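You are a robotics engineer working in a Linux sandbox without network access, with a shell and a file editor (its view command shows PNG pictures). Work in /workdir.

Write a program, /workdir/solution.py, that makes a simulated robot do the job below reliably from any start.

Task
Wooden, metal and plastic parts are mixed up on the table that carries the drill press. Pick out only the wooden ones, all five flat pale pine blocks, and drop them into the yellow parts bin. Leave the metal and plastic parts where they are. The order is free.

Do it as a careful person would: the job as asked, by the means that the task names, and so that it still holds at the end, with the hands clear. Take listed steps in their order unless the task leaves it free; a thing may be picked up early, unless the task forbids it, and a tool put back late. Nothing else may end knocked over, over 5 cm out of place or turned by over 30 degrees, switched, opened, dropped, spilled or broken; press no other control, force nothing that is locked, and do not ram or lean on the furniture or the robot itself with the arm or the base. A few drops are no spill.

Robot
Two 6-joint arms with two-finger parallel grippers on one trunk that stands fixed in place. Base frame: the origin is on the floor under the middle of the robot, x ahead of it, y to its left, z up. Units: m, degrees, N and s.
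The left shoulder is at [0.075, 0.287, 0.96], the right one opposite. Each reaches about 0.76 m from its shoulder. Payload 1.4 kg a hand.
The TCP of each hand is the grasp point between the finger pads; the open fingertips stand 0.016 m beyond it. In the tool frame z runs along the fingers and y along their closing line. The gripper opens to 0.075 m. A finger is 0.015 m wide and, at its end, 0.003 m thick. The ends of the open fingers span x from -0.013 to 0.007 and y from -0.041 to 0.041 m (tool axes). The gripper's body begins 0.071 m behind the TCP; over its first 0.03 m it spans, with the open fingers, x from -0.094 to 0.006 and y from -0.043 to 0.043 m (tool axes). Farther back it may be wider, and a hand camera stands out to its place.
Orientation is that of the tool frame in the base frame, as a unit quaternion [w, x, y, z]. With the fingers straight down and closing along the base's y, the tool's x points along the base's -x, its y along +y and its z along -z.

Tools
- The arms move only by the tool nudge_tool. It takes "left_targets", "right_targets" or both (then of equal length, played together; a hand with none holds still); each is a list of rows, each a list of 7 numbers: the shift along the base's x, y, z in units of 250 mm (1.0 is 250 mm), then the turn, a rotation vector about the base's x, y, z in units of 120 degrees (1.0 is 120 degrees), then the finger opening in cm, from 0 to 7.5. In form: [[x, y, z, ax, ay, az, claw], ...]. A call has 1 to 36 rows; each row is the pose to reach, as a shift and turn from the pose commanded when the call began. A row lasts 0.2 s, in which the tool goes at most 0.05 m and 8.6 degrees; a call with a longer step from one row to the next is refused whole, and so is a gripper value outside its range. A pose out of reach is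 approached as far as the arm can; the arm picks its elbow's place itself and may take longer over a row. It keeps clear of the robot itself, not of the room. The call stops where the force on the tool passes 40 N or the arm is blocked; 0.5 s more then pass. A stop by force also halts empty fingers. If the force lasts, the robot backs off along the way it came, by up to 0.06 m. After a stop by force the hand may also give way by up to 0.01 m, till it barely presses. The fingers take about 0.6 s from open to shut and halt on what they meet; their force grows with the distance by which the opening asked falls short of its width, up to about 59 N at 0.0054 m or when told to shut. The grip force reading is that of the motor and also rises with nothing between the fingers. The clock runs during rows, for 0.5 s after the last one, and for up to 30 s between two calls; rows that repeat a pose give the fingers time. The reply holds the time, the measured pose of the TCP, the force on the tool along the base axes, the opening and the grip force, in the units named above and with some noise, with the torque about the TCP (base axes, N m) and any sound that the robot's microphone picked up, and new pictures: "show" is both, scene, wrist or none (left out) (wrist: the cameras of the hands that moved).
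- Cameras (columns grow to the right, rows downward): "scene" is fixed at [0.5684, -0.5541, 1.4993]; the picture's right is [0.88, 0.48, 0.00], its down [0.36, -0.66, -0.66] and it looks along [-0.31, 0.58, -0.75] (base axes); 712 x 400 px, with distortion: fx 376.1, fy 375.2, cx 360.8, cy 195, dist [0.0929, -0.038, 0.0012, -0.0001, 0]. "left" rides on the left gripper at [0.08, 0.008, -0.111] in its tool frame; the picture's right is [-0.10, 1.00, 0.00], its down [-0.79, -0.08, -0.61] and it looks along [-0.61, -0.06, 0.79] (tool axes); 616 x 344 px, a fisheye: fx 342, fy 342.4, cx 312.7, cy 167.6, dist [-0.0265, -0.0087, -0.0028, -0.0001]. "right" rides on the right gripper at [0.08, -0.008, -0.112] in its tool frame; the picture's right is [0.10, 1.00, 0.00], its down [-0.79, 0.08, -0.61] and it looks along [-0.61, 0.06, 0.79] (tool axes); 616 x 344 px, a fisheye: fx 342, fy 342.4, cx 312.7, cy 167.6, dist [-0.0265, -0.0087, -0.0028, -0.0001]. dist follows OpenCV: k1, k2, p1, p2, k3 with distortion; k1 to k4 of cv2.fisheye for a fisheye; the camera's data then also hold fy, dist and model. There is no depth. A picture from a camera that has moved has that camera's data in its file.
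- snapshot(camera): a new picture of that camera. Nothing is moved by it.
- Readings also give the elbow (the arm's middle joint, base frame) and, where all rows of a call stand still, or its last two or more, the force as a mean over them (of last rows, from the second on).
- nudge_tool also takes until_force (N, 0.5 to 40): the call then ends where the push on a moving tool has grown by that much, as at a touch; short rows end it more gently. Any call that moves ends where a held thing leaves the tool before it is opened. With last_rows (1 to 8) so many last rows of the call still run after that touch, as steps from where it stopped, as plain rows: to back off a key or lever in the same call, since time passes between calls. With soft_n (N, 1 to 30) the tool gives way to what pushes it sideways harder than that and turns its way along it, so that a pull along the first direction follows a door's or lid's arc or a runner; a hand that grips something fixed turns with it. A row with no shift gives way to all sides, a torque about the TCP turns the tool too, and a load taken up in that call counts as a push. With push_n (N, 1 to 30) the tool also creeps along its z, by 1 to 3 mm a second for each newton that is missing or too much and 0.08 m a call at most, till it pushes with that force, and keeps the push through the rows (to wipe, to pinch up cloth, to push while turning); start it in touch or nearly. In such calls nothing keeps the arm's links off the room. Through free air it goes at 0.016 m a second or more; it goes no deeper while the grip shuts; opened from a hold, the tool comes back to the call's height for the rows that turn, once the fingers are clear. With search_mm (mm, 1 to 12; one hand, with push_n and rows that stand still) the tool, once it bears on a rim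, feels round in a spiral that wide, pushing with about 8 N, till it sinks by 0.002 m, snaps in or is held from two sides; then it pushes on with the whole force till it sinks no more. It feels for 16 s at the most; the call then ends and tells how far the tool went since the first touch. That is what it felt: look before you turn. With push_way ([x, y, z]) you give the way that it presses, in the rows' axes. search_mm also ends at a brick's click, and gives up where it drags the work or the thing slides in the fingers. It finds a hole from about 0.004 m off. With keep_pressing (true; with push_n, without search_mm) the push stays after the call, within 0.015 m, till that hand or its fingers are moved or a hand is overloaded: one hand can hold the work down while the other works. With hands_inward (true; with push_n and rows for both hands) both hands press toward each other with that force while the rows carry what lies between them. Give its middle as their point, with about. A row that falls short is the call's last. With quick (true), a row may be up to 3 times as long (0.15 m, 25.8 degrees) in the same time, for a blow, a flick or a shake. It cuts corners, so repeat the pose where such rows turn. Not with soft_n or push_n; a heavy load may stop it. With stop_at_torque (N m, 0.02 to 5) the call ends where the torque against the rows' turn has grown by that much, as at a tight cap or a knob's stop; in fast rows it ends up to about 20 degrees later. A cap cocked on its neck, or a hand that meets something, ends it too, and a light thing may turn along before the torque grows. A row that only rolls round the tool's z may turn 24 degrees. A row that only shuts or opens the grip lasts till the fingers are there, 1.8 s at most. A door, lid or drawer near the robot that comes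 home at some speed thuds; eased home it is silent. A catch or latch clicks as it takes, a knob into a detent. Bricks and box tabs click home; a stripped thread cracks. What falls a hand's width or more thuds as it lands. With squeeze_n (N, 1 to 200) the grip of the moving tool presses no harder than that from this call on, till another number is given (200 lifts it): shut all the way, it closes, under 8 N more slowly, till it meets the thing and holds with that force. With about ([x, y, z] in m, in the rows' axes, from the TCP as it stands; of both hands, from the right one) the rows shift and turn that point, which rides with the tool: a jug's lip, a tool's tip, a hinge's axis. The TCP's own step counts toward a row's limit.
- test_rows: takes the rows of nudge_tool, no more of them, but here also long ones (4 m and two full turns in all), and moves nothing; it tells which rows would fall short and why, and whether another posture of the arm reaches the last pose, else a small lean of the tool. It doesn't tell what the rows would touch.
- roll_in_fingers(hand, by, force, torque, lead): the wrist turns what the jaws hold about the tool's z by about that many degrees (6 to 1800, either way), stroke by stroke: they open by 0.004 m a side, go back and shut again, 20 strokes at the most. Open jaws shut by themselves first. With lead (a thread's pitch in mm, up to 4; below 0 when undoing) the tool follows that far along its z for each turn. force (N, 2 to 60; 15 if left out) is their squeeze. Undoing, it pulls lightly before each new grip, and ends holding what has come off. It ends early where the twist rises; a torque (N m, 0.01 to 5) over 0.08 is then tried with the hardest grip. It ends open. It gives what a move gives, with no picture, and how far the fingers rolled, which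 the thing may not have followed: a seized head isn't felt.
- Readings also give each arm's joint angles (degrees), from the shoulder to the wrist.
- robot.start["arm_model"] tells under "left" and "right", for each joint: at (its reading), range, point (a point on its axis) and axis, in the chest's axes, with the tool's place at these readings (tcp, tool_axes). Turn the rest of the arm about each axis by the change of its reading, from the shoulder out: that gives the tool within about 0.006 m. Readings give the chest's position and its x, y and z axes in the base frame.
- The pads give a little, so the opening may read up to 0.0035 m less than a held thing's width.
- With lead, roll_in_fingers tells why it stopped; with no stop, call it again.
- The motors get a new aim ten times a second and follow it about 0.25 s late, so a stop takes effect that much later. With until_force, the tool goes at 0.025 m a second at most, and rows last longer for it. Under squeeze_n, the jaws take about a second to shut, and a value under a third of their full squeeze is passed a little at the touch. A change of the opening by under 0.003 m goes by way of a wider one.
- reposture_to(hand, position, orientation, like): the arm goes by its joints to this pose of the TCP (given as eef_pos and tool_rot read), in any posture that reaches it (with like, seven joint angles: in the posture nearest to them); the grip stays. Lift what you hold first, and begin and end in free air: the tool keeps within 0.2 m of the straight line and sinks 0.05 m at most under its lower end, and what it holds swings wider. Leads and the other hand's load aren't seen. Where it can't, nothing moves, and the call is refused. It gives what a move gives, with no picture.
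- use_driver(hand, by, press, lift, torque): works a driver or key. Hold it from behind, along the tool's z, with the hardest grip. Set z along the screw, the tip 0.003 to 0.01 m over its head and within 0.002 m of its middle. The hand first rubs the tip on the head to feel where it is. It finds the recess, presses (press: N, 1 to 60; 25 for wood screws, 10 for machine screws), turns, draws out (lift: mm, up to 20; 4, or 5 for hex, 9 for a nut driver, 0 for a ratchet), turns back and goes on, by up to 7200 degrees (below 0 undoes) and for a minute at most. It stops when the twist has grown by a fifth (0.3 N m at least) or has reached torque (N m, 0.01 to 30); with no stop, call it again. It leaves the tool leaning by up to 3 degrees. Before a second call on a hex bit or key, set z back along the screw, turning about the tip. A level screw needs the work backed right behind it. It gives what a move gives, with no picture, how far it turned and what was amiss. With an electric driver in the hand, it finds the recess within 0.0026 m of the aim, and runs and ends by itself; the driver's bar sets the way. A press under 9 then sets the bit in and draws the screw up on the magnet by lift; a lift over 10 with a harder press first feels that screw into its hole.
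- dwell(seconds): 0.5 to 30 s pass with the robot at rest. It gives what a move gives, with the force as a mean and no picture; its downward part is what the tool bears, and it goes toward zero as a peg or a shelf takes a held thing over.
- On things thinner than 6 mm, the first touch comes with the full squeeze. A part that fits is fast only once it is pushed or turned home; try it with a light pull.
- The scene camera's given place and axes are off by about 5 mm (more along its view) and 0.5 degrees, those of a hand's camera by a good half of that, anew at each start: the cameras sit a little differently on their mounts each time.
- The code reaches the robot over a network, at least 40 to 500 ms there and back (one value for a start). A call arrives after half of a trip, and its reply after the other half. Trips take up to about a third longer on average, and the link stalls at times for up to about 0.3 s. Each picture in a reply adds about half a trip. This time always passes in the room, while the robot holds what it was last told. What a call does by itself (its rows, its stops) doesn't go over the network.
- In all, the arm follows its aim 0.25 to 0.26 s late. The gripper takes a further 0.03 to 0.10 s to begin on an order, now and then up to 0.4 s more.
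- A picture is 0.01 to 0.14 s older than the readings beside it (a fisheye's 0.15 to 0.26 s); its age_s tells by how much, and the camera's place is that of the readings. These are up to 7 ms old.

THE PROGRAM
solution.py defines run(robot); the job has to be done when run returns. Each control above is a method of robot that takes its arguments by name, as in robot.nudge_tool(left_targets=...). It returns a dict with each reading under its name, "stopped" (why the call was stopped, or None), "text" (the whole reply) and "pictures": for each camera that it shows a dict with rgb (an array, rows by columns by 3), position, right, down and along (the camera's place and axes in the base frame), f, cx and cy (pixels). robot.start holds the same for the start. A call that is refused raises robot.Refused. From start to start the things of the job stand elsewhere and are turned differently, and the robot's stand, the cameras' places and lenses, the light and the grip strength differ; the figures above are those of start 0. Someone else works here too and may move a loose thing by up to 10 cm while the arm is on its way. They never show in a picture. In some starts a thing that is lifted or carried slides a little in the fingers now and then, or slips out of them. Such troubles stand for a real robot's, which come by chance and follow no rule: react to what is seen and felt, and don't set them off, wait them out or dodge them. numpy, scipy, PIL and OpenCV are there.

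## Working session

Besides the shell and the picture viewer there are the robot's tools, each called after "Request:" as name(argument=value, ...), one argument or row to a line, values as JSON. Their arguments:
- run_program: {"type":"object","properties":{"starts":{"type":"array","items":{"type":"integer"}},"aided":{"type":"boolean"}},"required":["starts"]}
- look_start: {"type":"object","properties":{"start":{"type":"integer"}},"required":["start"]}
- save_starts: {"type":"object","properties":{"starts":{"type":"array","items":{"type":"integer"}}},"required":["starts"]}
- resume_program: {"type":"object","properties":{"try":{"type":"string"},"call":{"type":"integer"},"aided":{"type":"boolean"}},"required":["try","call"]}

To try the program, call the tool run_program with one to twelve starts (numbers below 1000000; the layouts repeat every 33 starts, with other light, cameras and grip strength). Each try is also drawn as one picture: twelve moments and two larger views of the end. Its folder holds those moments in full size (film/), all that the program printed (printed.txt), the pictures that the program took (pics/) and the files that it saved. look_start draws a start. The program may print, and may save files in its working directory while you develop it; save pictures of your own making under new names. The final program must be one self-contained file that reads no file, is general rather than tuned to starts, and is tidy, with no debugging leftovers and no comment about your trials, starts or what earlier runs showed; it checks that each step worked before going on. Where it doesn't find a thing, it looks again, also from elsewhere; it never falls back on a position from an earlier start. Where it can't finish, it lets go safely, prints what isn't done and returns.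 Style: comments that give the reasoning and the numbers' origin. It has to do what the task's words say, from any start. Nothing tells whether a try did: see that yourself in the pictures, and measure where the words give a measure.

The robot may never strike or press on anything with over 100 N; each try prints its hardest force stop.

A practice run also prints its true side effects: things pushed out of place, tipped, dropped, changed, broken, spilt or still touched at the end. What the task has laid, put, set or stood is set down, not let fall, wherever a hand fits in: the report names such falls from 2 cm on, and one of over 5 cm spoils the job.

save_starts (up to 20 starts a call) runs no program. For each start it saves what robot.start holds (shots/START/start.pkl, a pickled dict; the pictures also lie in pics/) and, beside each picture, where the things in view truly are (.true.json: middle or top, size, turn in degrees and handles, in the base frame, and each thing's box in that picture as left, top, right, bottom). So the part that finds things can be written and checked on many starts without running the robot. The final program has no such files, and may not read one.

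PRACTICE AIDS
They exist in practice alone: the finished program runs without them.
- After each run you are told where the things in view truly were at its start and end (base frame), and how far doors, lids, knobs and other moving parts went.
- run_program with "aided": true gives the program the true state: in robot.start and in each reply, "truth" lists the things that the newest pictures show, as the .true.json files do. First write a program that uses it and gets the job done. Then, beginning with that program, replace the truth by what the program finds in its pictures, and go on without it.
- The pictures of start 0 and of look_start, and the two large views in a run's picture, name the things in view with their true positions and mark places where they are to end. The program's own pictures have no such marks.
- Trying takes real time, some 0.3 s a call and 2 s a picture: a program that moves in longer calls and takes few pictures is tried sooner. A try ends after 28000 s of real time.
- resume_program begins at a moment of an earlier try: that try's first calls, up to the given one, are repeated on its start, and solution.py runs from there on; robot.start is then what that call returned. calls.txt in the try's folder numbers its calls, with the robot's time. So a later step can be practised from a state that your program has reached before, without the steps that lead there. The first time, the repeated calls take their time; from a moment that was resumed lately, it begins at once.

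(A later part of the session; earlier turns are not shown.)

View /workdir/pics/z.png

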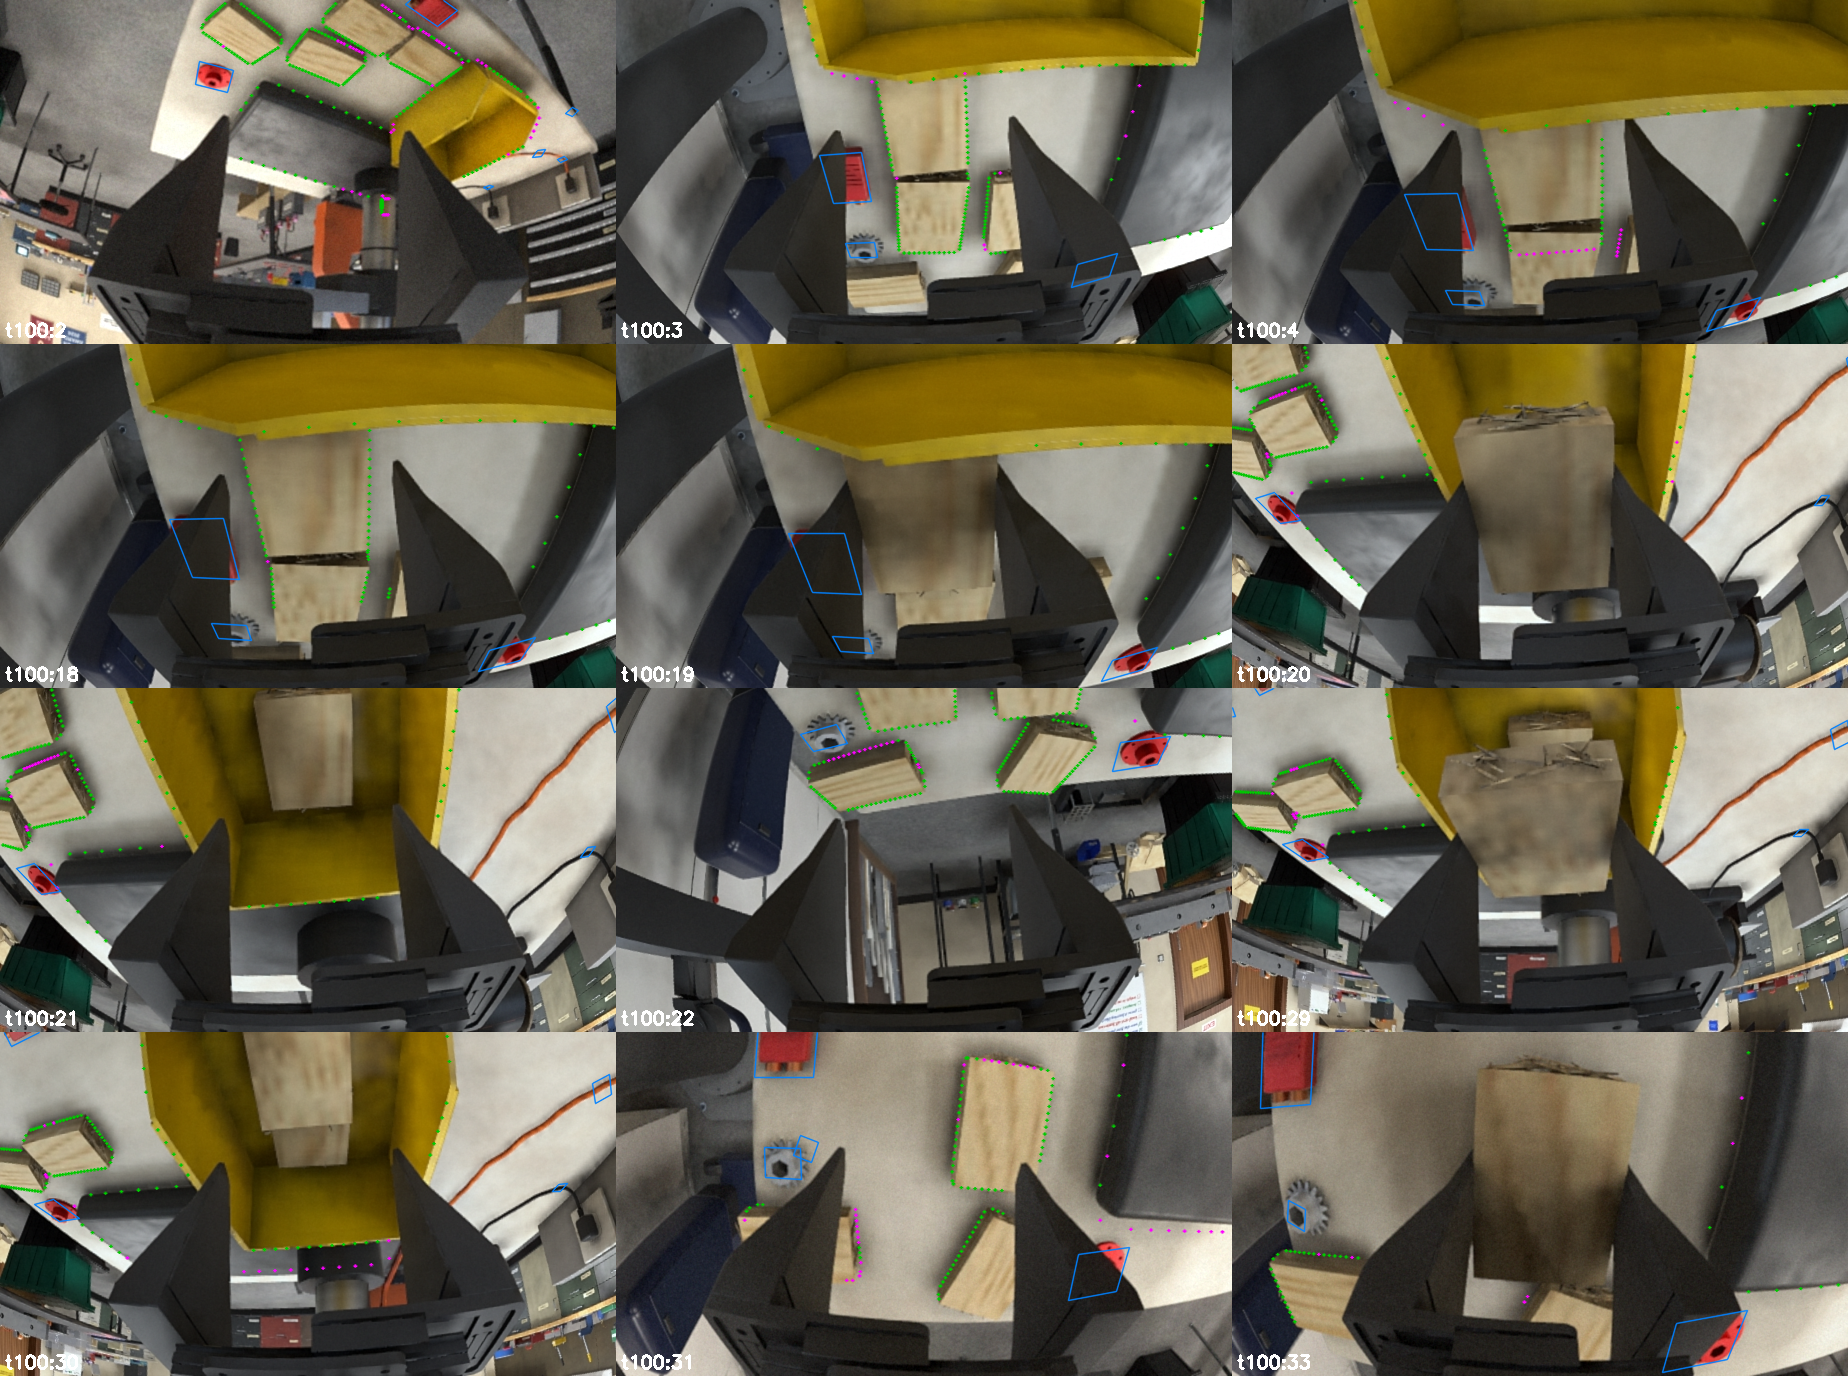

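```bash
cd /workdir/runs; grep -v '^  ' 007_start102/trace.txt | sed 's/, /,/g; s/parts .*\]\]//; s/corr \[[^]]*\]//' | cut -c1-200 | uniq | head -75; grep -A14 SLIDE 007_start102/trace.txt | grep '^  ' | sed 's/, /,/g'
```

```text
 look 0  seen [(348,-130,86),(425,-277,86),(325,15,0),(453,-17,104),(454,-129,13)] kept [] marks [(386,130,1)] 
SEARCH []
 look 1  seen [(453,-17,104),(454,-128,13),(325,14,0)] kept [(348,-130,86),(425,-277,86)] marks [(386,131,1)] 
 look 2  seen [(453,-17,104),(453,-128,13),(326,15,180)] kept [(348,-130,86),(425,-277,86)] marks [(387,132,1),(647,27,90)] 
PICK ['left',(348,-130,86)]
 look 3  seen [(347,-130,87),(453,-127,14)] kept [(453,-17,104),(326,15,180),(425,-277,86)] marks [(387,132,1),(647,25,91)] 
 look 4  seen [(452,-127,14),(347,-131,87)] kept [(453,-17,104),(326,15,180),(425,-277,86)] marks [(387,132,1),(648,25,91)] 
 look 5  seen [(346,-131,87),(452,-128,14)] kept [(453,-17,104),(326,15,180),(425,-277,86)] marks [(387,132,1),(647,25,91)] 
 look 6  seen [(346,-131,86),(453,-127,15)] kept [(453,-17,104),(326,15,180),(425,-277,86)] marks [(387,132,1),(648,25,91)] 
SETBACK ('a finger stands on something',)
RECOVER []
PICK ['left',(346,-131,86)]
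 look 7  seen [(426,-276,87),(346,-130,87)] kept [(453,-127,15),(453,-17,104),(326,15,180)] marks [(387,132,1),(648,24,91)] 
 look 8  seen [(345,-131,86),(452,-128,14)] kept [(426,-276,87),(453,-17,104),(326,15,180)] marks [(387,132,1),(648,24,91)] 
 look 9  seen [(453,-128,14)] kept [(426,-276,87),(453,-17,104),(326,15,180)] marks [(387,132,1),(648,25,91)]  held [14.8  0.2  5.4] -23
STORE ['left']
 look 10  seen [(454,-127,14),(426,-277,87),(454,-16,105),(326,17,0)] kept [] marks [(387,131,0),(647,24,91)]  held [14.6  0.2  4. ] -20
 look 11  seen [(455,-127,14),(453,-16,105),(426,-278,87)] kept [(326,17,0)] marks [(387,131,0),(647,23,91)] 
SLIDE ['left',(326,17,0)]
 look 12  seen [(454,-127,13),(453,-16,105),(327,17,0),(427,-277,87)] kept [] marks [(387,130,0),(646,23,91)] 
 look 13  seen [(347,-14,1),(458,-129,14),(454,-18,105)] kept [(427,-277,87)] marks [(387,127,1),(644,22,90)] 
PICK ['left',(347,-14,1)]
 look 14  seen [(428,-278,87),(455,-19,105),(346,-15,0)] kept [(458,-129,14)] marks [(387,129,1),(643,22,90)] 
 look 15  seen [(428,-279,87),(346,-15,0),(455,-19,105)] kept [(458,-129,14)] marks [(387,129,1),(641,22,90)] 
 look 16  seen [(428,-281,87)] kept [(455,-19,105),(458,-129,14)] marks [(387,128,1),(641,22,90)]  held [-2.3  0.1 11.1] -12
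STORE ['left']
 look 17  seen [(456,-129,14),(455,-18,105),(428,-281,87)] kept [] marks [(385,128,1),(646,22,91)]  held [-1.2  0.1 12.8] -11
 look 18  seen [(455,-130,14),(455,-18,105)] kept [(428,-281,87)] marks [(389,129,1),(646,22,92)] 
SLIDE ['left',(455,-18,105)]
 look 19  seen [(454,-20,105),(455,-130,14)] kept [(428,-281,87)] marks [(388,129,1),(647,23,92)] 
 look 20  seen [(455,-132,13),(448,-24,104)] kept [(428,-281,87)] marks [(388,129,0),(647,23,92)] 
PICK ['left',(455,-132,13)]
 look 21  seen [(448,-24,104),(454,-132,13),(426,-280,87)] kept [] marks [(386,129,0),(647,23,91)] 
 look 22  seen [(455,-132,13),(447,-24,104),(428,-280,87)] kept [] marks [(385,129,0),(649,23,91)] 
SETBACK ('a finger stands on something',)
RECOVER []
PICK ['left',(455,-132,13)]
 look 23  seen [(448,-24,104),(454,-132,13),(427,-280,88)] kept [] marks [(385,129,0),(648,23,91)] 
 look 24  seen [(455,-132,14),(448,-24,104),(428,-280,87)] kept [] marks [(385,129,0),(649,23,91)] 
 look 25  seen [(447,-24,104),(428,-281,87)] kept [] marks [(385,129,-1),(650,23,91)]  held [-16.9  -0.1  22.7] -35
STORE ['left']
 look 26  seen [(427,-281,87),(450,-22,104)] kept [] marks [(384,128,0),(649,21,91)]  held [-16.2   0.   22.9] -36
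 look 27  seen [(427,-280,87),(450,-22,104)] kept [] marks [(383,128,0),(649,21,91)] 
PICK ['right',(450,-22,104)]
 look 28  seen [(451,-22,103)] kept [(427,-280,87)] marks [(383,128,0),(648,21,91)] 
 look 29  seen [(450,-22,103)] kept [(427,-280,87)] marks [(384,127,0),(649,21,91)] 
 look 30  seen [] kept [(427,-280,87)] marks [(386,126,0),(649,21,91)]  held [-19.2  -0.8  14.1] -9
HAND_OVER ['right']
 look 31  seen [(427,-282,86)] kept [] marks [(385,128,0),(649,21,91)]  held [-19.6  -1.   14.5] -8
 look 32  seen [(405,-26,1),(426,-284,86)] kept [] marks [(385,126,0),(652,21,91)] 
PICK ['left',(405,-26,1)]
 look 33  seen [(425,-284,86),(405,-26,2)] kept [] marks [(384,126,0),(652,21,91)] 
 look 34  seen [(405,-26,2),(426,-285,86)] kept [] marks [(384,126,0),(653,21,90)] 
 look 35  seen [(425,-286,86)] kept [] marks [(384,126,0),(653,21,90)]  held [-4.3  0.1  9.1] -11
STORE ['left']
 look 36  seen [] kept [(425,-286,86)] marks [(384,128,0),(652,21,90)]  held [-4.   0.1  8.7] -12
 look 37  seen [] kept [(425,-286,86)] marks [(389,128,0),(651,22,90)] 
PICK ['right',(425,-286,86)]
 look 38  seen [(425,-285,86)] kept [] marks [(389,128,0),(651,22,90)] 
 look 39  seen [(425,-284,86)] kept [] marks [(389,128,0),(651,22,90)] 
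 look 40  seen [] kept [] marks [(389,128,0),(651,22,90)]  held [-3.1 -0.1 10.9] -11
HAND_OVER ['right']
 look 41  seen [] kept [] marks [(389,128,1),(650,21,90)]  held [-2.7  0.  13.1] -12
 look 42  seen [(379,-90,160)] kept [] marks [(390,126,1),(651,21,90)] 
PICK ['left',(379,-90,160)]
 look 43  seen [(377,-90,160)] kept [] marks [(389,126,1),(651,21,90)] 
 look 44  seen [(378,-90,160)] kept [] marks [(389,125,1),(652,21,90)] 
 look 45  seen [] kept [] marks [(389,125,1),(652,21,90)]  held [-3.3  0.1 10.6] -12
STORE ['left']
 look 46  seen [] kept [] marks [(389,126,0),(652,21,91)]  held [-2.8  0.1  9.8] -12
 look 47  seen [] kept [] marks [(371,126,0),(652,21,90)] 
SEARCH []
 look 48  seen [(968,48,107)] kept [] marks [(394,129,-1),(651,21,90)] 
SETBACK ('no block can be reached',)
RECOVER []
    65.9 l n25 at [336,34,841,-120,0,-1] lag [1,0,4] F [-0.8,1.1,-0.3] w 0.0751  
    68.1 l n 2 at [338,33,836,-119,1,-5] lag [1,-1,3] F [0.8,-0.4,1.3] w 0.0  
    70.0 l n 6 at [330,14,758,-120,0,-1] lag [3,-3,7] F [-0.8,1.1,0.8] w 0.0  
    70.8 l n 1 at [327,17,751,-120,0,0] lag [2,-2,6] F [-0.6,1.5,1.2] w 0.0  
    72.3 l n 4 at [325,18,733,-120,0,1] lag [1,-1,9] F [-3.1,3.4,4.7] w 0.0  
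    75.0 l n10 at [355,-26,733,-119,-1,2] lag [2,5,10] F [-6.6,9.5,6.2] w 0.0  
    76.2 l n 3 at [353,-21,754,-119,-2,2] lag [-2,5,-9] F [-0.8,0.8,-1.9] w 0.0  
    78.5 l n 8 at [363,-10,830,-120,0,0] lag [1,-1,-6] F [2.0,-4.0,-1.2] w 0.0  
    80.0 l n 2 at [362,-9,830,-120,0,0] lag [0,0,-6] F [1.0,-2.5,-1.3] w 0.0751  
    85.8 l n22 at [321,-14,816,0,0,-11] lag [-1,1,-5] F [2.8,-3.2,-0.4] w 0.0751  
   114.0 l n16 at [426,-30,839,20,-1,-30] lag [-2,-3,2] F [-4.3,5.1,-0.5] w 0.0751  
   116.2 l n 2 at [429,-29,834,20,2,-29] lag [-2,-3,2] F [-2.3,3.1,0.9] w 0.0  
   118.3 l n 7 at [445,-24,758,20,0,-30] lag [-2,-2,5] F [-4.0,3.6,0.9] w 0.0  
   119.2 l n 1 at [447,-22,753,20,0,-30] lag [-1,-1,5] F [-3.9,3.9,1.6] w 0.0  
   120.6 l n 4 at [448,-23,738,20,0,-30] lag [0,-2,12] F [-3.9,4.5,3.2] w 0.0  
   123.2 l n10 at [425,-36,739,21,-2,-33] lag [18,-4,13] F [4.3,-3.2,1.6] w 0.0  
   124.5 l n 3 at [422,-32,757,21,0,-32] lag [-3,4,-12] F [-0.5,0.7,-1.5] w 0.0  
   126.8 l n 8 at [395,-34,830,20,1,-30] lag [1,4,-8] F [0.2,1.2,-2.0] w 0.0  
   128.4 l n 2 at [395,-36,831,20,1,-30] lag [1,3,-7] F [0.5,-0.6,-2.5] w 0.0751  
   131.0 l n 6 at [391,-120,824,14,-1,-36] lag [1,0,3] F [-2.9,6.8,-0.7] w 0.0751  
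```

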